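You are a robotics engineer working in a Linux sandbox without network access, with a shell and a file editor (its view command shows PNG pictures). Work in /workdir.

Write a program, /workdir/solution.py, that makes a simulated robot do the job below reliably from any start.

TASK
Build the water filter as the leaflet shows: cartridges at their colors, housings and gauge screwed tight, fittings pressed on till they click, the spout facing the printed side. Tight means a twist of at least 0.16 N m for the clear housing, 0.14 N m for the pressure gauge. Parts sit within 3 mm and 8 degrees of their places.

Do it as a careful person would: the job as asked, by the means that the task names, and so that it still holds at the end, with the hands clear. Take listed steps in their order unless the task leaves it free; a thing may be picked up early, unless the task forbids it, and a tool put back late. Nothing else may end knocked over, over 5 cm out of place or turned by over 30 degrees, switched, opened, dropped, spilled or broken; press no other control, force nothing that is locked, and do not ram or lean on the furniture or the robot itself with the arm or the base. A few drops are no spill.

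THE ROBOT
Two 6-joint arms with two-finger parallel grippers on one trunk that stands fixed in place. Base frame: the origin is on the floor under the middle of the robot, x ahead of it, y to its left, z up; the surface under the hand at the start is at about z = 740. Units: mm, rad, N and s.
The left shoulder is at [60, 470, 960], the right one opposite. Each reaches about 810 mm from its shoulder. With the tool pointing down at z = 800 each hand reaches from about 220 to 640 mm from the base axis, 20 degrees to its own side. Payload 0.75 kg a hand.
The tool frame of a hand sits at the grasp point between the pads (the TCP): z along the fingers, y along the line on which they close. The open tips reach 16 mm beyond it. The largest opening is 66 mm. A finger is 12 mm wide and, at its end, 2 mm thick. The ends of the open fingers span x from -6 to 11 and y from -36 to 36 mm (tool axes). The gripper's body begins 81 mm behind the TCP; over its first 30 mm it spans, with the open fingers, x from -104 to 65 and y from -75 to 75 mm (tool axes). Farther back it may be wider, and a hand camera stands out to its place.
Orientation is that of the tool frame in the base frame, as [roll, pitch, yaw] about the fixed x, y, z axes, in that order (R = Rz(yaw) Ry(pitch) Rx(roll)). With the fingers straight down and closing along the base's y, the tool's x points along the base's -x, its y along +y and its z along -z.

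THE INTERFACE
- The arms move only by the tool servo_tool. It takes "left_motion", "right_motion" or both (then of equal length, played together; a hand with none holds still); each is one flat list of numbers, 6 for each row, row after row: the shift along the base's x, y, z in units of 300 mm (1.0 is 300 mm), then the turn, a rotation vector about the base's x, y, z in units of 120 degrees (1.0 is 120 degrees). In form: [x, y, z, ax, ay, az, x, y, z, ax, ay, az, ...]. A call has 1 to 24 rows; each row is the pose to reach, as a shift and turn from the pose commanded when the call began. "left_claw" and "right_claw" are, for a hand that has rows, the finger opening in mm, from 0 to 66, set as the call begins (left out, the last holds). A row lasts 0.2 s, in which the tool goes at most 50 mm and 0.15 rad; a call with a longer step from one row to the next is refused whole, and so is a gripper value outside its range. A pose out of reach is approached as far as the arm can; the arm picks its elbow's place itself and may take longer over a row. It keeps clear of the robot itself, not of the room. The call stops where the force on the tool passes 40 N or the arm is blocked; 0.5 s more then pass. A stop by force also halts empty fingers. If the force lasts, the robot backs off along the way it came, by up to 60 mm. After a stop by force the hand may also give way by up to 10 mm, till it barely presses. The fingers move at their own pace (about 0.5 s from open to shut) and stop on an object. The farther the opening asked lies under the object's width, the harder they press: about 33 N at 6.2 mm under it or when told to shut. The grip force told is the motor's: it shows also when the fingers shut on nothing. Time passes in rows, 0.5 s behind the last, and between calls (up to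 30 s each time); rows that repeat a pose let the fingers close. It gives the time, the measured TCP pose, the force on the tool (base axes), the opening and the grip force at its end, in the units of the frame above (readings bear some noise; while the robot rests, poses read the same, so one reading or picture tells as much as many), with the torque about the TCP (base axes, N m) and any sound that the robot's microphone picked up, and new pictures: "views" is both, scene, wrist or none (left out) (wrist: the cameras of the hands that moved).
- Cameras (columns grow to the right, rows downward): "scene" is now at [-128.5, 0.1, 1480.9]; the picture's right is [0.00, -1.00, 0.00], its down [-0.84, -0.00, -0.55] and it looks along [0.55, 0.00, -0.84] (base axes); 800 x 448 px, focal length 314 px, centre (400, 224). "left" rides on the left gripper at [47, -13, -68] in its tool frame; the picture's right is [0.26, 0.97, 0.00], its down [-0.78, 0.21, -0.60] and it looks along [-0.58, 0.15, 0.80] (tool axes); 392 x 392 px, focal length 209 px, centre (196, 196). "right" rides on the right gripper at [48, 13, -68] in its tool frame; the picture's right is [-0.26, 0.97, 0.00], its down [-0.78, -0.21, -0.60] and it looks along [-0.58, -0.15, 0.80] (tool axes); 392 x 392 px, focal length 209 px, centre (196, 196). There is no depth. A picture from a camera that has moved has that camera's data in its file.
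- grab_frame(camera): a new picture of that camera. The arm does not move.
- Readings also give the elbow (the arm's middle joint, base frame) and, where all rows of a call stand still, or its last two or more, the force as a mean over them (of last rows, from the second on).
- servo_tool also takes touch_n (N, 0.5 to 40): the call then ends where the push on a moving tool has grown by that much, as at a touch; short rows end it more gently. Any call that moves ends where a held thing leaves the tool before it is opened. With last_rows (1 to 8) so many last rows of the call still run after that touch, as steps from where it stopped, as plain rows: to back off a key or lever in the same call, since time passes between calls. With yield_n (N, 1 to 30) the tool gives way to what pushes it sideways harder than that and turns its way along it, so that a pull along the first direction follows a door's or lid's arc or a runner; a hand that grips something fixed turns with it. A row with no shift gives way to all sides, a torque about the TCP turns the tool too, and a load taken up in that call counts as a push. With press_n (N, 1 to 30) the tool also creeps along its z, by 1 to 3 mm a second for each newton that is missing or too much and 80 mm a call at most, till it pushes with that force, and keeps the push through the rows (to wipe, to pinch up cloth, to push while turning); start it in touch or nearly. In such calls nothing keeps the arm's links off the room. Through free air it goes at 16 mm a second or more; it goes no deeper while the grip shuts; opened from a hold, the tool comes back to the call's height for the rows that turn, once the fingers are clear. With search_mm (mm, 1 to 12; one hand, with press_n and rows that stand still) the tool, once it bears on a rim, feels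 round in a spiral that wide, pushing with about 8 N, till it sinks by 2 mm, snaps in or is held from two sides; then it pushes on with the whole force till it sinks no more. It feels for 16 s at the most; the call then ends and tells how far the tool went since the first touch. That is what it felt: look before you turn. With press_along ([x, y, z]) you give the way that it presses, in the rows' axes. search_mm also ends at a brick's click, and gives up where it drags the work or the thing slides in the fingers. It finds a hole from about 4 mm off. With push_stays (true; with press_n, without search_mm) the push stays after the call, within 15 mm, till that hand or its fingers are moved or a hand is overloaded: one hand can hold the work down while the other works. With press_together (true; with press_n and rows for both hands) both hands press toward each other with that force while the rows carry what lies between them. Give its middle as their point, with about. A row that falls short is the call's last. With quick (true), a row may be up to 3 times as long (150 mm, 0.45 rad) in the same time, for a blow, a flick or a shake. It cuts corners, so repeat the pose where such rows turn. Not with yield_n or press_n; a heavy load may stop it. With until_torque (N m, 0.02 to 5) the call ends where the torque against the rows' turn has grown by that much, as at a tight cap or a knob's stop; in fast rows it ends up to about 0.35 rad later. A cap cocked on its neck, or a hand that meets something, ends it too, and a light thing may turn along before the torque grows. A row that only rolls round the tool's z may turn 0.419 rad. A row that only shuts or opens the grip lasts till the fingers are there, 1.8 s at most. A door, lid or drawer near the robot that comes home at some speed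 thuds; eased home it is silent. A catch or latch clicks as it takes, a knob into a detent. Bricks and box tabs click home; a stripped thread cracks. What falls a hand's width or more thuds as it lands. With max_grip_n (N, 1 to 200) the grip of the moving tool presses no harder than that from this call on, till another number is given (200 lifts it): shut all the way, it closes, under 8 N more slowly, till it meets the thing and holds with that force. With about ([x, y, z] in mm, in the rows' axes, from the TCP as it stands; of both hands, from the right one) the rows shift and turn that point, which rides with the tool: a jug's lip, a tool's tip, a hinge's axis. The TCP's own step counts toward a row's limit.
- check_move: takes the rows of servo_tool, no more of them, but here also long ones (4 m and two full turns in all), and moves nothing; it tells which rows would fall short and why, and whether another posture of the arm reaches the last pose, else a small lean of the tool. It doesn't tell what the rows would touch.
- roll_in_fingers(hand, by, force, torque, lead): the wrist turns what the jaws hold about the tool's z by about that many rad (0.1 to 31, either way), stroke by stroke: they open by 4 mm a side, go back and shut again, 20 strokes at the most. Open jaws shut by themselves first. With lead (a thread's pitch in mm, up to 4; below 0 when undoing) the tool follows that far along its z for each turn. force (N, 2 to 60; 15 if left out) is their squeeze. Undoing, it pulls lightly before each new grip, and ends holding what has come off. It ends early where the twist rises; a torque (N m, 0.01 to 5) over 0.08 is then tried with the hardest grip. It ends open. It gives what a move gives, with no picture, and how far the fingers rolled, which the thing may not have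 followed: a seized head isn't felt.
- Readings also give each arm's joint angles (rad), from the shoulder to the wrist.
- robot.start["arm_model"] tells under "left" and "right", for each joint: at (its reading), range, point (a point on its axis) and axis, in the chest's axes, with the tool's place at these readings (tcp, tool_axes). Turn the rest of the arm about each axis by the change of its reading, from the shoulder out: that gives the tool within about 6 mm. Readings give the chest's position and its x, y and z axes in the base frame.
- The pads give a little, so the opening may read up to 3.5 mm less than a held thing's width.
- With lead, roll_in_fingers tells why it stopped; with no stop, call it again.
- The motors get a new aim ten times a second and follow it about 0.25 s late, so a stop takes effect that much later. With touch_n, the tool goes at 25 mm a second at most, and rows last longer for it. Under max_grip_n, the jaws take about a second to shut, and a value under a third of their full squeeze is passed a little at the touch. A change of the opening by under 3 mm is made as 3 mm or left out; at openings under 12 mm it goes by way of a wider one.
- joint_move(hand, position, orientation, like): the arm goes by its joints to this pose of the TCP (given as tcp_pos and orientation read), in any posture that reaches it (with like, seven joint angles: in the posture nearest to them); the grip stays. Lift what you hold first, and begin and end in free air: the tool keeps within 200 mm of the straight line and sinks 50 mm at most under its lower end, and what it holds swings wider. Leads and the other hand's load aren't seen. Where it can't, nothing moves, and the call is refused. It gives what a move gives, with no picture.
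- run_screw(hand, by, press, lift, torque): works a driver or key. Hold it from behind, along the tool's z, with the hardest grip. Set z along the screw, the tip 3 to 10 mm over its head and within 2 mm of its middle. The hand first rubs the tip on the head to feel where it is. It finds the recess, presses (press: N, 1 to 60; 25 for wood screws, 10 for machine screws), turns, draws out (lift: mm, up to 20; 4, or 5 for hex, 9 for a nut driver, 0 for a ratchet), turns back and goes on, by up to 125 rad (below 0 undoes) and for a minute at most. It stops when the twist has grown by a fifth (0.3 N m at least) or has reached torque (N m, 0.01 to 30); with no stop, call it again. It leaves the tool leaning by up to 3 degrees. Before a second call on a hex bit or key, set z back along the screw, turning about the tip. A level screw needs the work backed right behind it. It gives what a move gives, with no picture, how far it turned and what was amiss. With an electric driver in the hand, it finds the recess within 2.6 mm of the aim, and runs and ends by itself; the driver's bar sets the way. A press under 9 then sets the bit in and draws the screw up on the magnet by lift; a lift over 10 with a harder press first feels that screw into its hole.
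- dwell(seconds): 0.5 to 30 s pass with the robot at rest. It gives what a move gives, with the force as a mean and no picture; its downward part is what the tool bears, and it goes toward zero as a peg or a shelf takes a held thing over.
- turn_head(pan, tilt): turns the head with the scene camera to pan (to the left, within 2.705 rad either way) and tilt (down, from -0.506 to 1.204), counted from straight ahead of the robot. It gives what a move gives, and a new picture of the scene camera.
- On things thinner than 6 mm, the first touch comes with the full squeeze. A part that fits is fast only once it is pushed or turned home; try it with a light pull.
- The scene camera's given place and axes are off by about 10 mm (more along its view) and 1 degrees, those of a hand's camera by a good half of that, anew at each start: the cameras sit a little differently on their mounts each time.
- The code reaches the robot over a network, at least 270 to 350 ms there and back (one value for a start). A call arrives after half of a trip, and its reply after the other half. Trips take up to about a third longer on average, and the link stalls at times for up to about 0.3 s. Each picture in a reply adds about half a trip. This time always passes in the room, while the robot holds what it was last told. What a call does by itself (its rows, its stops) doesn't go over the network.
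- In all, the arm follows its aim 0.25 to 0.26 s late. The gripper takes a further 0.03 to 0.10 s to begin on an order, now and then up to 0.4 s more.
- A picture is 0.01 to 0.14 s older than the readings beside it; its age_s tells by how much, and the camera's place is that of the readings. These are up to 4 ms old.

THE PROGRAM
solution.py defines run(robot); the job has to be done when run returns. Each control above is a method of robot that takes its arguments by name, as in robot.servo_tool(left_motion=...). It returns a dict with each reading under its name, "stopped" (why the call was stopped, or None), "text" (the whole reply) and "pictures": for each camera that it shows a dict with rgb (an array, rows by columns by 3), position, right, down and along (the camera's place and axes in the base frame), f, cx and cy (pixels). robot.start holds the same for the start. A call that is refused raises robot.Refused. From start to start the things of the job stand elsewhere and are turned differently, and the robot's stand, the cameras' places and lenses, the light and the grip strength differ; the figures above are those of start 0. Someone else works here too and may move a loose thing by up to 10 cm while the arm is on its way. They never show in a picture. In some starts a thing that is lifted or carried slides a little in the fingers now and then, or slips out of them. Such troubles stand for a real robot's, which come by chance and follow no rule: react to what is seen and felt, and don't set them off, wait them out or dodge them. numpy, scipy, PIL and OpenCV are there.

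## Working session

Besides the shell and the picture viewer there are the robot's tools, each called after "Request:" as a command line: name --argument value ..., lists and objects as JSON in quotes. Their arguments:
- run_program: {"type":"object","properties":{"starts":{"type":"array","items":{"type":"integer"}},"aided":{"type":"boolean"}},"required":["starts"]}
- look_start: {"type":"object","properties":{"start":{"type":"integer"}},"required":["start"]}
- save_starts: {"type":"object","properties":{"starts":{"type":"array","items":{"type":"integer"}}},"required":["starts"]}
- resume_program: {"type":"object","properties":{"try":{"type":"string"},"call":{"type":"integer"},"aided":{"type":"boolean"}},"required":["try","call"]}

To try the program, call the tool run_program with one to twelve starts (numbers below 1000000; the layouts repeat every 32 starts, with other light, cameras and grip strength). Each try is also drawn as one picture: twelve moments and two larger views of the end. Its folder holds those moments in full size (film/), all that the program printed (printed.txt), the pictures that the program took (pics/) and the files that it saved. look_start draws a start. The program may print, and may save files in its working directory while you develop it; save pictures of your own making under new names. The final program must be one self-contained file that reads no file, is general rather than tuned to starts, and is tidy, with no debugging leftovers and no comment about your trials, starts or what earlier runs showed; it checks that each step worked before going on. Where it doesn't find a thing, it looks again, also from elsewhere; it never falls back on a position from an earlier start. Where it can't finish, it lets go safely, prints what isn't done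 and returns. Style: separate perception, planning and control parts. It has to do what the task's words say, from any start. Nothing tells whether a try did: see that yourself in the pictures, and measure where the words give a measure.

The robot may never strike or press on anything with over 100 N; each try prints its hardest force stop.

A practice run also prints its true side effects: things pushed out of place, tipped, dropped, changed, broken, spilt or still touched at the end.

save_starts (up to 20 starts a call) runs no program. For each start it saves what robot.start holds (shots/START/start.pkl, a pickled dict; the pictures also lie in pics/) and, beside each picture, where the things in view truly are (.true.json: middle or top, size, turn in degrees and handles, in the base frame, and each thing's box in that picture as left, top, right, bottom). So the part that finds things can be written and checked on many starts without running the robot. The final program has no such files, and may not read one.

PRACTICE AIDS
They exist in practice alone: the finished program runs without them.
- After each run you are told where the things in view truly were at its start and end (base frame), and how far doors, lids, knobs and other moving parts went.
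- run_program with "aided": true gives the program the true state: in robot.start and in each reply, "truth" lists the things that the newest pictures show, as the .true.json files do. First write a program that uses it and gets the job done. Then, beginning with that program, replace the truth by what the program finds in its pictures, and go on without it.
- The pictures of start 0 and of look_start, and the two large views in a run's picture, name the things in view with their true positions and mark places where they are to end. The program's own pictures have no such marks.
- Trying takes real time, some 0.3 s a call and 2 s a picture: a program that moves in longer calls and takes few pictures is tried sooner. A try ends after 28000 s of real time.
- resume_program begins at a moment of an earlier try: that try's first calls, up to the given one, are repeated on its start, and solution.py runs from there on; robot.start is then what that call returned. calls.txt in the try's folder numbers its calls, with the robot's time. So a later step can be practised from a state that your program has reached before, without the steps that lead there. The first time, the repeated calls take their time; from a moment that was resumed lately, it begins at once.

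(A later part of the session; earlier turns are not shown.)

```bash
cd /workdir && wc -l src/*.py && cat src/00*.py src/10*.py src/12*.py
```

```text
   115 src/00_geometry.py
   147 src/10_models.py
   169 src/12_parts.py
   322 src/20_view.py
    91 src/22_calibration.py
   244 src/24_world.py
   142 src/30_space.py
   340 src/32_planner.py
   276 src/40_control.py
   507 src/50_job.py
  2353 total
"""Builds the three-stage water filter with two arms, as its leaflet shows.

The file has five parts: models (shapes and arm kinematics), perception (what is where), planning
(which hand, which grasp, which way), control (moving the soft arms precisely) and the job itself.
Lengths are in mm, angles in rad, forces in N; poses are 4x4 matrices.
"""
from dataclasses import dataclass, field
from functools import cache, cached_property
from itertools import product

import cv2
import numpy as np
from scipy.optimize import nnls
from scipy.spatial import ConvexHull
from scipy.spatial.transform import Rotation

DEG = np.pi / 180
TABLE_Z = 740.0
HANDS = ('left', 'right')


# ======================================================================================== geometry

def pose(x=0.0, y=0.0, z=0.0):
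    """A pure shift; like the turns below it takes arrays and then gives arrays of poses."""
    out = np.zeros(np.broadcast(x, y, z).shape + (4, 4)) + np.eye(4)
    out[..., 0, 3], out[..., 1, 3], out[..., 2, 3] = x, y, z
    return out


def _turn(angle, i, j):
    out = np.zeros(np.shape(angle) + (4, 4)) + np.eye(4)
    out[..., i, i] = out[..., j, j] = np.cos(angle)
    out[..., j, i] = np.sin(angle)
    out[..., i, j] = -out[..., j, i]
    return out


def rot_x(angle):
    return _turn(angle, 1, 2)


def rot_y(angle):
    return _turn(angle, 2, 0)


def rot_z(angle):
    return _turn(angle, 0, 1)


def frame(axes, origin):
    out = np.eye(4)
    out[:3, :3], out[:3, 3] = axes, origin
    return out


def inverse(T):
    return np.linalg.inv(T)


def carry(T, points):
    """Points given in the frame T, expressed in its parent frame."""
    return np.asarray(points, float) @ np.swapaxes(T[..., :3, :3], -1, -2) + (
        T[..., None, :3, 3] if np.ndim(points) > 1 else T[..., :3, 3])


def rotation_vector(R):
    return Rotation.from_matrix(R[:3, :3]).as_rotvec()


def twist(six):
    """The pose with the given shift and rotation vector."""
    return frame(cv2.Rodrigues(np.array(six[3:], float))[0], six[:3])


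def between(A, B):
    """Shift and rotation vector that lead from A to B, in the axes of A."""
    step = inverse(A) @ B
    return np.r_[step[:3, 3], rotation_vector(step)]


def blend(A, B, share):
    return A @ twist(between(A, B) * share)


def raised(T, height):
    return pose(z=height) @ T


def backed(T, distance):
    return T @ pose(z=-distance)


def on_table(x, y, yaw=0.0):
    return pose(x, y, TABLE_Z) @ rot_z(yaw)


def heading(T):
    return np.arctan2(T[..., 1, 0], T[..., 0, 0])


def length(vectors):
    return np.linalg.norm(vectors, axis=-1)


def spread(shift, turn):
    """Covariance of a small pose error from its deviations in mm and in degrees."""
    return np.diag(np.r_[np.ones(3) * shift, np.ones(3) * turn * DEG] ** 2)


def covariance_at(T, covariance):
    """A pose's covariance as it shows in the frame T that is fixed to it."""
    R = T[:3, :3].T
    A = np.block([[R, R @ np.cross(T[:3, 3], np.eye(3))], [0 * R, R]])
    return A @ covariance @ A.T


# ========================================================================================== models

SHOULDER = {'left': pose(60, 470, 960), 'right': pose(60, -470, 960)}
JOINT_SIGN = {'left': np.array([-1, 1, 1, -1, 1, -1]), 'right': np.ones(6)}
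JOINT_LOW = np.array([-3.054, -1.815, 0.035, -3.054, -1.832, -3.054])
JOINT_HIGH = np.array([3.054, 1.2217, 3.106, 3.054, 2.199, 3.054])
ELBOW_OFFSET, LINK, HAND_LENGTH = 60.0, 300.0, 200.0
MAX_OPENING = 66.0


def links(q):
    """Frames of the six links and of the tool, seen from the shoulder."""
    q = np.moveaxis(np.asarray(q), -1, 0)
    waist = rot_z(q[0])
    upper = waist @ rot_y(q[1])
    fore = upper @ pose(ELBOW_OFFSET, 0, LINK) @ rot_y(q[2])
    roll = fore @ pose(z=LINK) @ rot_z(q[3])
    pitch = roll @ rot_y(q[4])
    hand = pitch @ rot_z(q[5])
    return waist, upper, fore, roll, pitch, hand, hand @ pose(z=HAND_LENGTH)


def forward(q):
    return links(q)[-1]


def solve_arm(T):
    """Joint angles (elbow up, wrist bent down) for tool poses seen from the shoulder; NaN out of reach."""
    wrist = T[..., :3, 3] - HAND_LENGTH * T[..., :3, 2]
    upper, offset = np.hypot(ELBOW_OFFSET, LINK), np.arctan2(ELBOW_OFFSET, LINK)
    cosine = (length(wrist) ** 2 - upper ** 2 - LINK ** 2) / (2 * upper * LINK)
    bend = np.arccos(np.where(np.abs(cosine) <= 1, cosine, np.nan))
    q1 = np.arctan2(wrist[..., 1], wrist[..., 0])
    q2 = (np.arctan2(length(wrist[..., :2]), wrist[..., 2]) - offset
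          - np.arctan2(LINK * np.sin(bend), upper + LINK * np.cos(bend)))
    q3 = bend + offset
    M = rot_y(-q2 - q3) @ rot_z(-q1) @ T
    return np.stack([q1, q2, q3, np.arctan2(M[..., 1, 2], M[..., 0, 2]), np.arccos(np.clip(M[..., 2, 2], -1, 1)),
                     np.arctan2(M[..., 2, 1], -M[..., 2, 0])], -1)


def joint_axes(q):
    frames = links(q)
    axes = np.array([F[:3, k] for F, k in zip(frames, (2, 1, 1, 2, 1, 2))])
    return axes, np.array([F[:3, 3] for F in frames[:6]]), frames


def jacobian(q, point=(0, 0, 0)):
    """Shift of a point of the tool, and turn of the tool, for each joint's motion."""
    axes, origins, frames = joint_axes(q)
    return np.vstack([np.cross(axes, carry(frames[-1], point) - origins).T, axes.T])


def gravity_torques(q):
    axes, origins, frames = joint_axes(q)
    torques = np.zeros(6)
    for kg, link, centre in ((0.79, 1, (20, 0, 227)), (0.74, 2, (0, 0, 186)), (0.115, 4, (0, 0, 45)),
                             (0.75, 5, (-10, 0, 100))):
        moments = np.cross(carry(frames[link], centre) - origins, (0, 0, -9.81e-3 * kg))
        torques[:link + 1] += (axes * moments).sum(1)[:link + 1]
    return torques


@dataclass(eq=False)
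class Solid:
    """A convex piece of a thing. Only sharp ones have an outline that can be measured."""
    vertices: np.ndarray
    material: str
    sharp: bool = True

    @cached_property
    def planes(self):
        return np.unique(ConvexHull(self.vertices).equations.round(5), axis=0)

    @cached_property
    def axis(self):
        """The direction in which it is longest."""
        return np.linalg.svd(self.vertices - self.vertices.mean(0), full_matrices=False)[2][0]

    def moved(self, T):
        return Solid(carry(T, self.vertices), self.material, self.sharp)


def box(xs, ys, zs, material, sharp=True):
    return Solid(np.array(list(product(xs, ys, zs)), float), material, sharp)


def drum(radius, bottom, top, material, chamfer=0.0, x=0.0, y=0.0, sharp=True, sides=32):
    """An upright cylinder whose upper edge may be chamfered."""
    rings = [(bottom, radius), (top - chamfer, radius)] + [(top, radius - chamfer)] * (chamfer > 0)
    angles = np.arange(sides) * 2 * np.pi / sides
    scale = 2 / (1 + np.cos(np.pi / sides))
    return Solid(np.array([(x + scale * r * np.cos(a), y + scale * r * np.sin(a), z) for z, r in rings for a in angles]),
                 material, sharp)


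def rod(radius, start, end, material, chamfer=0.0):
    """A cylinder between two points (x, z) of the xz plane."""
    step = np.subtract(end, start)
    upright = drum(radius, 0, length(step), material, chamfer, sides=16)
    return upright.moved(pose(start[0], 0, start[1]) @ rot_y(np.arctan2(*step)))


def surface_points(solids, gap):
    """Points all over the solids, about `gap` apart; corners come first."""
    points = [solid.vertices for solid in solids]
    for solid in solids:
        for corners in solid.vertices[ConvexHull(solid.vertices).simplices]:
            n = int(np.ptp(corners, axis=0).max() / gap * 1.5) + 1
            points.append(np.array([(i, j, n - i - j) for i in range(n + 1) for j in range(n + 1 - i)]) @ corners / n)
    points = np.vstack(points)
    return points[np.unique(np.round(points / gap), axis=0, return_index=True)[1]]


def finger_solids(opening):
    """The ends of both fingers in the tool frame, and masks for their upper parts."""
    tip = [(8.5, 0, 16.4), (-1.3, 0, 16.4), (8.5, 1.8, 16.4), (-1.3, 2, 16.4), (13, 2, -8), (-9.3, 2.2, -8),
           (13, 11, -8), (-9.3, 11, -8), (18.7, 4, -32), (-18.3, 4.6, -32), (18.7, 22, -32), (-18.3, 19, -32)]
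    root = [(x, y, z) for xs, ys, z in (((-20, 22), (1, 22), -24), ((-32, 34), (1, 32), -44), ((-30, 32), (1, 34), -62))
            for x in xs for y in ys]
    return [Solid((np.array(corners) + (0, opening / 2, 0)) * (1, side, 1), material, material != 'mask')
            for corners, material in ((tip, 'black'), (root, 'mask')) for side in (-1, 1)]


HAND_BODY = [box((-36, 30), (-78, 78), (-110, -70), 'mask'), box((-114, -36), (-24, 24), (-150, -92), 'mask'),
             drum(15, -27, 27, 'mask', sides=12).moved(pose(50, 0, -82) @ rot_x(np.pi / 2)),
             drum(38, -245, -110, 'mask', sides=8)]
TCP = np.zeros(3)
PAD = np.array([3.6, 0, 11.0])
FINGERTIP = np.array([3.6, 0, 16.4])

PLATE_TOP, BOSS_TOP, POST_TOP, PORT_TOP = 26.0, 40.0, 70.0, 39.0
POSTS = [(x, 28.0) for x in (-88.0, 0.0, 88.0)]
PORTS = [(x, -44.0) for x in (-124.0, -62.0, 0.0, 62.0, 124.0)]


def base_solids():
    plate = [(sx * (150 - inset), sy * (68 - inset), z) for sx in (-1, 1) for sy in (-1, 1)
             for z, inset in ((3, 1.5), (4.5, 0), (PLATE_TOP - 1.5, 0), (PLATE_TOP, 1.5))]
    return ([Solid(np.array(plate), 'white')]
            + [box((x - 34, x + 34), (-22, -6), (PLATE_TOP, PLATE_TOP + 0.1), colour)
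               for x, colour in ((0, 'black'), (88, 'orange'))]
            + [drum(23, PLATE_TOP, BOSS_TOP, 'white', 0, *post) for post in POSTS]
            + [drum(5.9, BOSS_TOP, POST_TOP, 'grey', 2, *post) for post in POSTS]
            + [drum(4.9, PLATE_TOP, PORT_TOP, 'brass' if k == 1 else 'grey', 1.5, *port) for k, port in enumerate(PORTS)])


def ring_solids(outer, inner, bottom, top, material, pieces=12):
    arcs = (np.arange(pieces)[:, None] + np.linspace(0, 1, 4)) * 2 * np.pi / pieces
    return [Solid(np.array([(r * np.cos(a), r * np.sin(a), z) for z in (bottom, top)
                            for r, angles in ((outer, arc), (inner, arc[[0, -1]])) for a in angles]), material)
            for arc in arcs]


HUB_TOP = 28.0


def spout_solids(hub, hub_ends, tube, material):
    arch = [(24 * (1 - np.cos(a)), 105.5 + 24 * np.sin(a)) for a in np.linspace(0, np.pi, 7)]
    line = [(0, hub_ends[1])] + arch + [(48, 96)]
    return [drum(hub, *hub_ends, material, 1)] + [rod(tube, a, b, material) for a, b in zip(line, line[1:])]


def lying(height, middle, pitch=0.0, roll=0.0):
    """A part on its side, its axis along x; the point at `middle` on its axis is `height` over the origin."""
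    return pose(z=height) @ rot_y(np.pi / 2 + pitch) @ rot_z(np.pi / 2 + roll) @ pose(z=-middle)


@dataclass(eq=False)
class Kind:
    """A sort of thing. Its frame has z up and its origin under its axis, as it sits in the filter.

    `rests` are its poses on the table, upright first; if it `stands`, it is in the others only when it has toppled.
    """
    name: str
    solids: list
    rests: list = field(default_factory=lambda: [np.eye(4)])
    stands: bool = True
    round: bool = True
    least_share: float = 0.55
    gleam: list = None

    def look(self, rest):
        """The solids that show in a picture: of a mirror lying on the table only what reflects the room."""
        return self.gleam if self.gleam and rest else self.solids

    def least_score(self, rest):
        """How well the colours match at the least where the thing really is; a standing mirror looks like the table."""
        return 0.1 if self.gleam and not rest else 0.27

    @cached_property
    def vertices(self):
        return np.vstack([solid.vertices for solid in self.solids])

    @cached_property
    def skin(self):
        return surface_points(self.solids, 10)

    @cached_property
    def height(self):
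        return self.vertices[:, 2].max()

    @cached_property
    def radius(self):
        return length(self.vertices[:, :2]).max()

    def alike(self, T, count=24):
        """All poses that put this sort of thing into the same space as T does."""
        return T[..., None, :, :] @ rot_z(np.linspace(0, 2 * np.pi, count if self.round else 1, endpoint=False))

    def yaws(self, rest):
        """The turns on the table that look different."""
        if self.round and abs(rest[2, 2]) > 0.99:
            return np.zeros(1)
        extent = length(carry(rest, self.vertices)[:, :2]).max()
        return np.linspace(0, 2 * np.pi, 4 * int(2 + extent / 9), endpoint=False)


def cartridge(colour):
    return Kind(colour + ' cartridge', [drum(19.8, 0, 90, colour, 1), drum(7, 90, 90.05, 'mask', sharp=False)],
                [np.eye(4), lying(19.8, 45)])


BASE = Kind('filter base', base_solids(), round=False)
SEAL = Kind('rubber seal', ring_solids(14.9, 6.9, 0, 9, 'black'))
CAP = Kind('blue cap', [drum(23.5, 0, 9, 'blue', 1), drum(11, 9, 17, 'blue')])
CARTRIDGES = [cartridge(colour) for colour in ('white', 'black', 'orange')]
RED_CAP = Kind('red port cap', [drum(10, 0, 19, 'red', 1.5)])
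KNOB = Kind('green flow knob', [drum(15.8, 0, 22, 'green', 1.5)])
GAUGE = Kind('pressure gauge', [drum(8.5, 0, 18.5, 'brass'), drum(20, 18.5, 32.4, 'black', 1), drum(18, 32.4, 32.5, 'white')],
             [np.eye(4), lying(20, 20), lying(17, 18.5, -32 * DEG), pose(z=32.5) @ rot_x(np.pi)])
ELBOW = Kind('inlet elbow', [drum(10.6, 0, 29.7, 'grey', 1), rod(7, (0, 20.7), (23.8, 20.7), 'grey', 1.1),
                             rod(5.5, (23.8, 20.7), (27.7, 20.7), 'blue')],
             [np.eye(4), lying(10.6, 15, roll=-9 * DEG), lying(10.6, 15, roll=189 * DEG)], stands=False, round=False)
HOUSING = Kind('clear housing', ring_solids(28.8, 26.4, 0, 17.8, 'white')
               + [drum(28, 17.8, 108, 'clear'), drum(28.8, 108, 130.8, 'white', 1.5)],
               [np.eye(4), lying(28.8, 65.4)], stands=False)
SPOUT = Kind('spout', spout_solids(17, (0, HUB_TOP), 4.5, 'mirror'),
             [np.eye(4), lying(13, 62, 6.5 * DEG), lying(13, 62, 6.5 * DEG, np.pi)],
             stands=False, round=False, least_share=0.4, gleam=spout_solids(16, (2, 25), 3.5, 'gleam'))
LEAFLET = Kind('leaflet', [box((0, 3), (-210, 210), zs, material, material != 'mask').moved(rot_y(28 * DEG))
                           for zs, material in (((0, 110), 'white'), ((110, 302), 'mask'))]
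               + [box((8, 150), (-210, 210), (0, 3), 'mask', False)], round=False)
TABLE = Kind('table', [box((-360, 360), (-650, 650), (-1, 0), 'wood')], round=False)
PLATFORM = box((-300, 183), (-700, 700), (765, 833), 'mask', False)
PARTS = [CARTRIDGES[2], CARTRIDGES[0], *[HOUSING] * 3, CARTRIDGES[1], *[CAP] * 3, GAUGE, KNOB, RED_CAP, SPOUT, ELBOW,
         *[SEAL] * 3]


@dataclass(eq=False)
class Thing:
    """One real thing and where it is believed to be.

    `rest` tells how it rests on the table (None if it is caught askew); `mount` is its pose on the base once it sits there.
    """
    kind: Kind
    pose: np.ndarray = None
    rest: int = 0
    doubt: float = 0.0
    mount: np.ndarray = None

    @property
    def spot(self):
        """Its place on the table: the frame that its rest pose is given in."""
        return on_table(*self.pose[:2, 3]) if self.rest is None else self.pose @ inverse(self.kind.rests[self.rest])

    @property
    def pieces(self):
        return [(solid, self.pose) for solid in self.kind.solids]


@dataclass(eq=False)
class Place:
    """Where a part belongs on the base, and how it is fixed there.

    The heights are those of its lower end: where it meets the base, where it is let go, where it lodges by itself.
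    """
    kind: Kind
    xy: tuple
    entry: float
    release: float
    lodge: float
    fixing: str = ''
    yaw: float = 0.0
    part: Thing = None
    fixed: bool = False
    seen: bool = False

    @property
    def done(self):
        return self.seen and (self.fixed or not self.fixing)

    @property
    def seat(self):
        return self.mount(PLATE_TOP if self.fixed else self.lodge)

    def mount(self, z):
        return pose(*self.xy, z) @ rot_z(self.yaw)

    def __str__(self):
        return self.kind.name + (f' of stage {POSTS.index(self.xy) + 1}' if self.xy in POSTS else '')


def leaflet_steps():
    """The places in the order of the leaflet."""
    return ([Place(ELBOW, PORTS[0], PORT_TOP, 27, 27, 'press', np.pi),
             Place(RED_CAP, PORTS[2], PORT_TOP, 27, 27, 'press'),
             Place(KNOB, PORTS[3], PORT_TOP, 27, 27, 'press'),
             Place(GAUGE, PORTS[1], PORT_TOP, 32, 31, 'screw')]
            + [Place(SEAL, post, POST_TOP, 66, BOSS_TOP) for post in POSTS]
            + [Place(kind, post, POST_TOP, 51, 49) for post, kind in zip(POSTS, CARTRIDGES)]
            + [Place(CAP, post, 139, 135, 133.5) for post in POSTS]
            + [Place(HOUSING, post, 143, 37, 35.5, 'screw') for post in POSTS]
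            + [Place(SPOUT, PORTS[4], PORT_TOP, 27, 27, 'press', -np.pi / 2)])
```

```bash
cd /workdir && cat src/50*.py
```

```text
# ============================================================================================= job

PARKED = {hand: solve_arm(rot_z(side * 50 * DEG) @ pose(280, 0, 130) @ rot_y(np.pi)) for hand, side in zip(HANDS, (1, -1))}
SCREW_TORQUE = 0.36
# How deep a part has to be on before it is let go (mm), and how hard it is pushed to get there (N).
ENGAGEMENT = {SEAL: (1.5, 4), CAP: (2, 4), GAUGE: (4.5, 8), HOUSING: (98, 6), **{kind: (10, 6) for kind in CARTRIDGES}}
SCREW_GRIPS = {GAUGE: (PLATE_TOP + 37, 52.0), HOUSING: (PLATE_TOP + 125, MAX_OPENING)}


@dataclass
class Load:
    """A part in a hand, with its pose in the tool frame."""
    arm: Arm
    thing: Thing
    grasp: Grasp
    held: np.ndarray

    @property
    def pose(self):
        return self.arm.tool @ self.held

    @property
    def mouth(self):
        return self.held[:3, 3]

    def tool_for(self, part_pose):
        return part_pose @ inverse(self.held)

    def is_held(self):
        return -0.25 * self.grasp.width - 2 < self.arm.width - self.grasp.width < 4 and self.arm.width > 2.5


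class Job:
    """Surveys the table, brings the base within reach and works through the leaflet, checking each step."""

    def __init__(self, robot):
        self.link = Link(robot)
        self.world = World(robot.start)
        self.planner = Planner(self.world)
        self.arms = {hand: Arm(self.link, hand, self.world.calibration) for hand in HANDS}
        self.places = leaflet_steps()

    def run(self):
        if self.persist(self.survey, 3):
            self.persist(self.position_base, 5)
            for place in self.places:
                self.link.clicked = False
                if not self.persist(lambda: self.advance(place), 10) and place.part is None:
                    break
        self.recover()
        left = [str(place) for place in self.places if not place.done]
        print('Not done, or not surely: ' + ', '.join(left) if left else 'The filter is built.')

    def persist(self, step, mishaps):
        """Repeats a step until it tells that its aim is reached; False if that fails too often."""
        self.planner.restlessness = 0.0
        for _ in range(mishaps + 14):
            try:
                if step():
                    return True
            except Mishap as mishap:
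                print('Mishap:', mishap)
                self.planner.restlessness += 0.5
                self.recover()
                mishaps -= 1
                if not mishaps:
                    break
        return False

    def recover(self):
        """Lets go, draws both hands back and parks them."""
        for arm in self.arms.values():
            try:
                if not self.is_parked(arm):
                    arm.relax()
                    arm.open(min(arm.width + 12, MAX_OPENING))
                    arm.line(backed(arm.tool, 30))
            except Mishap as mishap:
                print('Could not draw back:', mishap)
            try:
                self.park(arm)
            except Mishap as mishap:
                print('Could not park:', mishap)

    # ---- getting about and looking

    def travel(self, arm, goal, opening=None, load=None):
        """Moves over everything to a posture, empty (setting the opening) or with a load."""
        if load is None:
            way = self.planner.route(arm.hand, arm.q, goal, self.planner.relief(), max(opening or 0, arm.width))
        else:
            way = self.planner.route(arm.hand, arm.q, goal, self.planner.relief(load.thing), arm.width,
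                                     carry(load.held, load.thing.kind.skin))
        if way is None:
            raise Mishap('there is no free way')
        arm.follow(way, claw=opening)

    @staticmethod
    def is_parked(arm):
        return np.abs(arm.q - PARKED[arm.hand]).max() < 0.1

    def park(self, arm):
        if not self.is_parked(arm):
            self.travel(arm, PARKED[arm.hand])
            arm.resync()

    def use(self, hand):
        """The arm of this hand, once the other is out of its way."""
        self.park(self.arms[HANDS[hand == HANDS[0]]])
        return self.arms[hand]

    def look(self, arm):
        return self.world.view(arm.photograph(), arm.hand)

    def look_from(self, hand, q):
        self.travel(self.use(hand), q, MAX_OPENING)
        return self.look(self.arms[hand])

    def look_at_base(self, arm):
        view = self.look(arm)
        if not self.world.find_base(view):
            raise Mishap('the base is not where it was')
        return view

    def overview(self):
        for arm in self.arms.values():
            self.park(arm)
        view = self.world.view(self.link.overview(), 'scene')
        self.world.find_base(view)
        self.world.review(view)

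    def survey(self):
        """Finds furniture, base and parts, and calibrates both arms by looking at the base."""
        world = self.world
        for arm in self.arms.values():
            self.park(arm)
        overview = self.link.overview()
        world.find_furniture(world.view(overview, 'scene'))
        if not world.find_base(world.view(overview, 'scene')):
            raise Mishap('the base is not in sight')
        world.review(world.view(overview, 'scene'))
        readings = {hand: [] for hand in HANDS}
        for hand in HANDS:
            for q in self.planner.calibration_postures(hand, self.planner.relief(), 6):
                self.travel(self.use(hand), q, MAX_OPENING)
                readings[hand].append(self.arms[hand].photograph())
        if min(world.calibrate(overview, readings).values()) < 4:
            raise Mishap('too few good views of the base')
        for thing in world.loose():
            thing.pose = None
        world.find_furniture(world.view(overview, 'scene'))
        world.review(world.view(overview, 'scene'))
        for hand in HANDS:
            for reading in readings[hand]:
                world.inspect(world.view(reading, hand))
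        self.sweep(lambda: all(thing.pose is not None and thing.doubt < UNCONFIRMED for thing in world.parts))
        return True

    def sweep(self, enough):
        """Looks over the table with the hands' cameras until that is enough."""
        for side, (x, y) in product((1, -1), ((620, 380), (620, 110), (330, 110), (330, 380))):
            found = None if enough() else self.planner.overlook(np.array([x, side * y, TABLE_Z]))
            if found is not None:
                view = self.look_from(*found)
                self.world.inspect(view)
                self.world.discover(view, (x, side * y), 260)
                self.world.inspect(view)

    # ---- picking and putting

    def plan(self, things, place, clearing):
        """The part that is easiest to move, and its move."""
        postures = {hand: arm.q for hand, arm in self.arms.items()}
        moves = [(thing, self.planner.transfer(thing, place, postures, clearing)) for thing in things]
        return min([item for item in moves if item[1] is not None], key=lambda item: item[1].cost, default=(None, None))

    def scout(self, thing, move):
        """Looks at a part from nearby."""
        world = self.world
        lookout = move and self.planner.lookout(move.hand, thing.pose @ move.turn @ move.grasp.tool, thing)
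        found = self.planner.overlook(thing.pose[:3, 3], (230, 330)) if lookout is None else (move.hand, lookout)
        if found is None:
            return
        view = self.look_from(*found)
        if not (world.refine(view, thing, thing.doubt) or world.refine(view, thing, 60)):
            if thing.doubt >= UNCONFIRMED:
                world.refuted.append((thing.kind, thing.spot[:2, 3]))
            thing.pose = None
            raise Mishap(f'the {thing.kind.name} is not where it was')
        world.inspect(view)

    def close_on(self, arm, T, grasp):
        """Goes in from hovering and grips."""
        arm.settle(raised(backed(T, HOVER), 4), PAD, 1.0, 4)
        arm.line(raised(T, 4), 6)
        if arm.glide(T, PAD) > 2.5:
            raise Mishap('the fingers met something')
        arm.settle(T, PAD, 0.9, 3)
        arm.grip(grasp.force)

    def pick(self, thing, move):
        arm, grasp, before = self.use(move.hand), move.grasp, thing.pose
        self.travel(arm, arm.posture(raised(backed(before @ move.turn @ grasp.tool, HOVER), 4)), grasp.opening)
        if not self.world.refine(self.look(arm), thing, 5) or (np.abs(between(before, thing.pose)) > np.repeat((12, 0.25), 3)).any():
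            thing.doubt = UNCONFIRMED
            raise Mishap(f'the {thing.kind.name} is not where it was')
        T = thing.pose @ move.turn @ grasp.tool
        self.close_on(arm, T, grasp)
        off = between(arm.tool @ pose(*PAD), T @ pose(*PAD)) * (1, 0, 1, 0, 1, not thing.kind.round)
        load = Load(arm, thing, grasp, pose(*PAD) @ twist(off) @ pose(*-PAD) @ inverse(grasp.tool))
        if not load.is_held():
            thing.doubt = UNCONFIRMED
            raise Mishap(f'the fingers missed the {thing.kind.name}')
        return load

    def check_load(self, load, view):
        """Makes sure that the part is still held, and measures how it sits in the fingers if the view shows that."""
        if not load.is_held():
            raise Mishap(f'the {load.thing.kind.name} slipped away')
        load.thing.pose = load.pose
        fit = self.world.measure_held(view, load.thing, load.arm.tool @ pose(*PAD))
        if fit is not None:
            load.thing.pose, load.held = fit.pose, inverse(load.arm.tool) @ fit.pose

    def put_down(self, load, target, rest):
        arm, thing = load.arm, load.thing
        self.travel(arm, arm.posture(raised(load.tool_for(target), 20)), load=load)
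        self.check_load(load, self.look(arm))
        T = load.tool_for(target)
        arm.line(raised(T, 6), 5)
        arm.settle(raised(T, 6), PAD, 1.2, 4)
        arm.glide(raised(T, -2), PAD, 2.5, 3)
        spot = load.pose @ inverse(thing.kind.rests[rest])
        thing.pose, thing.rest, thing.doubt = on_table(*spot[:2, 3], heading(spot)) @ thing.kind.rests[rest], rest, 5.0
        self.let_go(arm, load.grasp.opening)

    @staticmethod
    def let_go(arm, opening):
        arm.relax()
        arm.open(opening)
        arm.line(backed(arm.tool, HOVER), 8)

    def shift(self, things, place, clearing=None, depth=2):
        """Moves one of the parts one step toward its place, or else something that keeps the hands from them."""
        thing, move = self.plan(things, place, clearing)
        thing = thing or max(things, key=lambda thing: thing.doubt)
        if move is not None or thing.doubt >= UNCONFIRMED:
            self.scout(thing, move)
            thing, move = self.plan([thing], place, clearing)
        if move is None:
            for thing in things if depth else []:
                obstacle, base = self.planner.obstacle(thing), clearing.base if clearing else self.world.base.pose
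                if obstacle is not None:
                    area = [(drum(170, 0, 1, 'mask'), thing.spot)] + (clearing.pieces if clearing else built(base, self.places))
                    return self.shift([obstacle], self.place_of(obstacle), Clearing(area, base), depth - 1)
            raise Mishap(f'no hand can take the {place.kind.name}')
        load = self.pick(thing, move)
        try:
            if move.rest is None:
                self.insert(load, place, inverse(self.world.base.pose @ place.mount(place.release)) @ move.target)
            else:
                self.put_down(load, move.target, move.rest)
        except Mishap:
            if thing.mount is None:
                self.get_rid_of(load)
            raise

    def get_rid_of(self, load):
        """After a mishap, puts down what the hand still holds; a part that is not put down has to be looked for."""
        arm, thing = load.arm, load.thing
        for _ in range(3):
            refuge = load.is_held() and self.planner.refuge(arm.hand, arm.q, thing, load.held, load.grasp.opening)
            try:
                if refuge:
                    return self.put_down(load, *refuge)
            except Mishap as mishap:
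                print('Mishap:', mishap)
                self.planner.restlessness += 0.5
        thing.pose = None

    # ---- the base

    def position_base(self):
        """Drags the base to where the hands can work on it and makes room around it; tells whether all stands well."""
        self.overview()
        drags = ((way, blockers, self.planner.base_grasp(way, blockers)) for way, blockers in self.planner.base_drags(self.places))
        way, blockers, hold = next((drag for drag in drags if drag[2] is not None), ([self.world.base.pose], [], None))
        blockers += self.planner.hemmed_in(way[-1], self.places)
        if blockers:
            area = [(BASE.solids[0], T) for T in way] + built(way[-1], self.places)
            self.shift(blockers[:1], self.place_of(blockers[0]), Clearing(area, way[-1]))
        elif hold is not None:
            self.drag(way, *hold)
        return hold is None and not blockers

    def place_of(self, thing):
        return next(place for place in self.places if place.kind is thing.kind and place.part is None)

    def drag(self, way, hand, grasp):
        world, arm = self.world, self.use(hand)
        self.travel(arm, arm.posture(raised(backed(world.base.pose @ grasp.tool, HOVER), 4)), MAX_OPENING)
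        self.look_at_base(arm)
        if length(between(way[0], world.base.pose)[:2]) > 10:
            raise Mishap('the base is not where it was')
        self.close_on(arm, world.base.pose @ grasp.tool, grasp)
        held = inverse(arm.tool) @ world.base.pose
        if abs(arm.width - grasp.width) > 5:
            raise Mishap('the fingers missed the base')
        try:
            arm.haul([blend(A, B, share) @ inverse(held) for A, B in zip(way, way[1:]) for share in (0.5, 1)])
        finally:
            world.move_base(8, 5, arm.tool @ held)
        self.let_go(arm, MAX_OPENING)

    # ---- building

    def advance(self, place):
        """Does the next thing that the place needs; tells whether it is done."""
        place.fixed |= place.fixing == 'press' and self.link.clicked
        if place.part is None:
            self.fetch(place)
        elif not place.seen:
            self.verify(place)
        elif place.fixing == 'press':
            self.press_with_fingertips(place)
        else:
            self.screw(place)
        return place.done

    def fetch(self, place):
        """Moves a part toward its place; one that is caught askew comes first."""
        world = self.world
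        self.overview()
        self.sweep(lambda: world.loose(place.kind))
        things = world.loose(place.kind)
        if not things:
            world.refuted.clear()
            raise Mishap(f'no {place.kind.name} is in sight')
        self.shift([thing for thing in things if thing.rest is None] or things, place)

    def opening_of(self, place, view=None):
        """The pose of a part that just meets its place; a cartridge that it goes over is measured first."""
        T = self.world.base.pose @ place.mount(place.entry)
        if place.kind in (CAP, HOUSING):
            under = next(other.part for other in self.places if other.xy == place.xy and other.kind in CARTRIDGES)
            if view is not None and place.kind is CAP:
                self.world.measure(view, under, spread((0.3, 0.3, 0.3), (1, 1, 0.01)))
            T[:2, 3] = carry(under.pose, (0, 0, under.kind.height))[:2]
        return T

    def insert(self, load, place, turn):
        """Brings the part onto its port or post, presses a fitting on, and lets go."""
        arm = load.arm
        self.travel(arm, arm.posture(raised(load.tool_for(self.opening_of(place) @ turn), 15)), load=load)
        for offset in ((0, 0), (0, 0), (0, 0), (1.5, 0), (-1.5, 0), (0, 1.5), (0, -1.5)):
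            T = pose(*offset) @ load.tool_for(self.opening_of(place, self.look_with(load)) @ turn)
            if length(arm.error(T, load.mouth)[:2]) > 12:
                self.travel(arm, arm.posture(raised(T, 15)), load=load)
            elif self.engage(load, place, turn, T):
                break
        else:
            raise Mishap(f'the {place} does not go on')
        place.part, load.thing.mount = load.thing, place.seat
        self.world.move_base(0, 0)
        if place.fixing == 'press':
            self.press(arm, load.mouth, 30, 32)
        self.let_go(arm, load.grasp.opening)

    def engage(self, load, place, turn, T):
        """Lowers the part, which meets its place with the tool at T. If it does not go on, lifts it and gives False."""
        arm, (depth, push) = load.arm, ENGAGEMENT.get(place.kind, (6, 9))
        arm.line(raised(T, 12), 5)
        arm.settle(raised(T, 12), load.mouth, 1.5, 3)
        if arm.enter(T, load.mouth, 4, push) < 2:
            if place.release < place.entry - 4:
                T = load.tool_for(self.world.base.pose @ place.mount(place.release) @ turn)
                arm.glide(T, load.mouth, 5 if place.kind is HOUSING else 3, push)
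            if self.link.clicked:
                return True
            self.look_with(load)
            if load.pose[2, 3] < TABLE_Z + place.entry - depth:
                return True
        arm.line(raised(arm.tool, max(0, place.entry + TABLE_Z + 15 - load.pose[2, 3])), 6)
        return False

    def look_with(self, load):
        """Measures the base, and the part in the hand."""
        load.thing.pose = load.pose
        view = self.look_at_base(load.arm)
        self.check_load(load, view)
        return view

    def views_of(self, point):
        """Pictures of a point of the base: from the hand that is at work there, then from elsewhere."""
        yield from [self.look(arm) for arm in self.arms.values() if not self.is_parked(arm)]
        for glance in self.planner.glances(point):
            yield self.look_from(*glance)

    def verify(self, place):
        """Makes sure by sight that the part sits on its place. If it is seen askew or elsewhere, it is loose again."""
        world, thing, views = self.world, place.part, []
        for view in filter(world.find_base, self.views_of(carry(world.base.pose @ place.seat, (0, 0, thing.kind.height / 2)))):
            place.seen = world.sits(view, place)
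            if place.seen:
                return
            views.append(view)
        if views and not place.fixed:
            fit = max((world.caught(view, place) for view in views), key=lambda fit: fit.share)
            thing.pose = thing.mount = None
            if fit.share > thing.kind.least_share + 0.2:
                thing.pose, thing.rest, thing.doubt = fit.pose, None, 3.0
            else:
                self.overview()
                self.sweep(lambda: thing.pose is not None and thing.doubt < UNCONFIRMED)
            if thing.pose is not None and thing.doubt < UNCONFIRMED:
                place.part = None
        if place.part is not None:
            thing.pose, thing.mount = world.base.pose @ place.seat, place.seat
        raise Mishap(f'the {place} does not sit well')

    def press(self, arm, point, most, most_read=np.inf):
        """Pushes down ever harder until it clicks, or the hand slides. A leaning hand pushes a little along itself."""
        q, start = arm.q, arm.tool
        for force in np.arange(6, most + 1, 3):
            if self.link.clicked or length(arm.error(start, point)[:3]) > 8 or length(arm.read('ft_force')) > most_read:
                break
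            try:
                arm.send([arm.strain(q, force * np.r_[0.4 * start[:2, 2], -1], point)] * 2)
            except Overload:
                break

    def press_with_fingertips(self, place):
        thing, (tools, opening) = place.part, pushes_of(place.kind)
        found = self.planner.best_pose(thing.pose @ tools, opening, self.planner.relief(thing), lean_weight=3.0)
        if found is None:
            raise Mishap(f'no hand reaches the {place}')
        arm, relative = self.use(found[0]), inverse(self.world.base.pose) @ found[1]
        self.travel(arm, arm.posture(raised(backed(found[1], HOVER), 8)), opening)
        self.look_at_base(arm)
        T = self.world.base.pose @ relative
        arm.settle(raised(backed(T, HOVER), 8), FINGERTIP, 1.0, 4)
        arm.line(raised(T, 8), 6)
        place.seen = False
        arm.enter(T, FINGERTIP, 6, 4)
        arm.grip(200)
        self.press(arm, FINGERTIP, 39)
        arm.relax()
        arm.open(opening)
        arm.line(raised(arm.tool, 4))
        arm.line(backed(arm.tool, HOVER), 8)
        if not self.link.clicked:
            raise Mishap(f'the {place} does not click')

    def screw(self, place):
        """Turns the part on, stroke by stroke, until it is tight."""
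        world, thing = self.world, place.part
        height, opening = SCREW_GRIPS[thing.kind]
        found = self.planner.screwing(carry(world.base.pose, (*place.xy, height)), opening, self.planner.relief(thing))
        if found is None:
            raise Mishap(f'no hand can turn the {place}')
        arm, first, last = self.use(found[0]), *found[1:]

        def stance(z, roll):
            return np.r_[arm.posture(pose(*carry(world.base.pose, (*place.xy, z))) @ rot_y(np.pi))[:5], roll]

        def bear_down(force):
            arm.send([arm.strain(stance(arm.tool[2, 3] - TABLE_Z, arm.q[5]), (0, 0, -force), TCP)])

        self.travel(arm, stance(height + HOVER, first), opening)
        self.look_at_base(arm)
        T = world.calibration.tool(arm.hand, stance(height, first))
        arm.settle(raised(T, HOVER), TCP, 1.0, 4)
        place.seen = False
        arm.line(T, 6)
        for _ in range(int(5.5 * 2 * np.pi / (last - first)) + 2):
            arm.settle(T, TCP)
            arm.grip(20)
            if abs(arm.width - 2 * thing.kind.radius) > 5:
                raise Mishap(f'the fingers missed the {place}')
            while arm.q[5] < last - 0.1:
                bear_down(3)
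                if not arm.roll(min(60 * DEG, last - arm.q[5]), 0.15, until_torque=0.15):
                    bear_down(8)
                    place.fixed = self.tighten(arm)
                    if place.fixed:
                        arm.open(opening)
                        arm.line(raised(T @ rot_z(arm.q[5] - first), HOVER), 8)
                        return
            arm.relax()
            arm.open(opening)
            arm.roll(first - arm.command[5], 0.39)
        raise Mishap(f'the {place} does not get tight')

    @staticmethod
    def tighten(arm):
        """Raises the twist well over what counts as tight; False if the part just turns on."""
        start = arm.q[5]
        arm.grip(200)
        while arm.twisting() < SCREW_TORQUE and arm.q[5] < min(start + 20 * DEG, JOINT_HIGH[5] - 4 * DEG):
            arm.roll((SCREW_TORQUE - arm.twisting()) / STIFFNESS[5] + 0.4 * DEG, 0.02)
        return arm.twisting() > 0.75 * SCREW_TORQUE


def run(robot):
    Job(robot).run()
```

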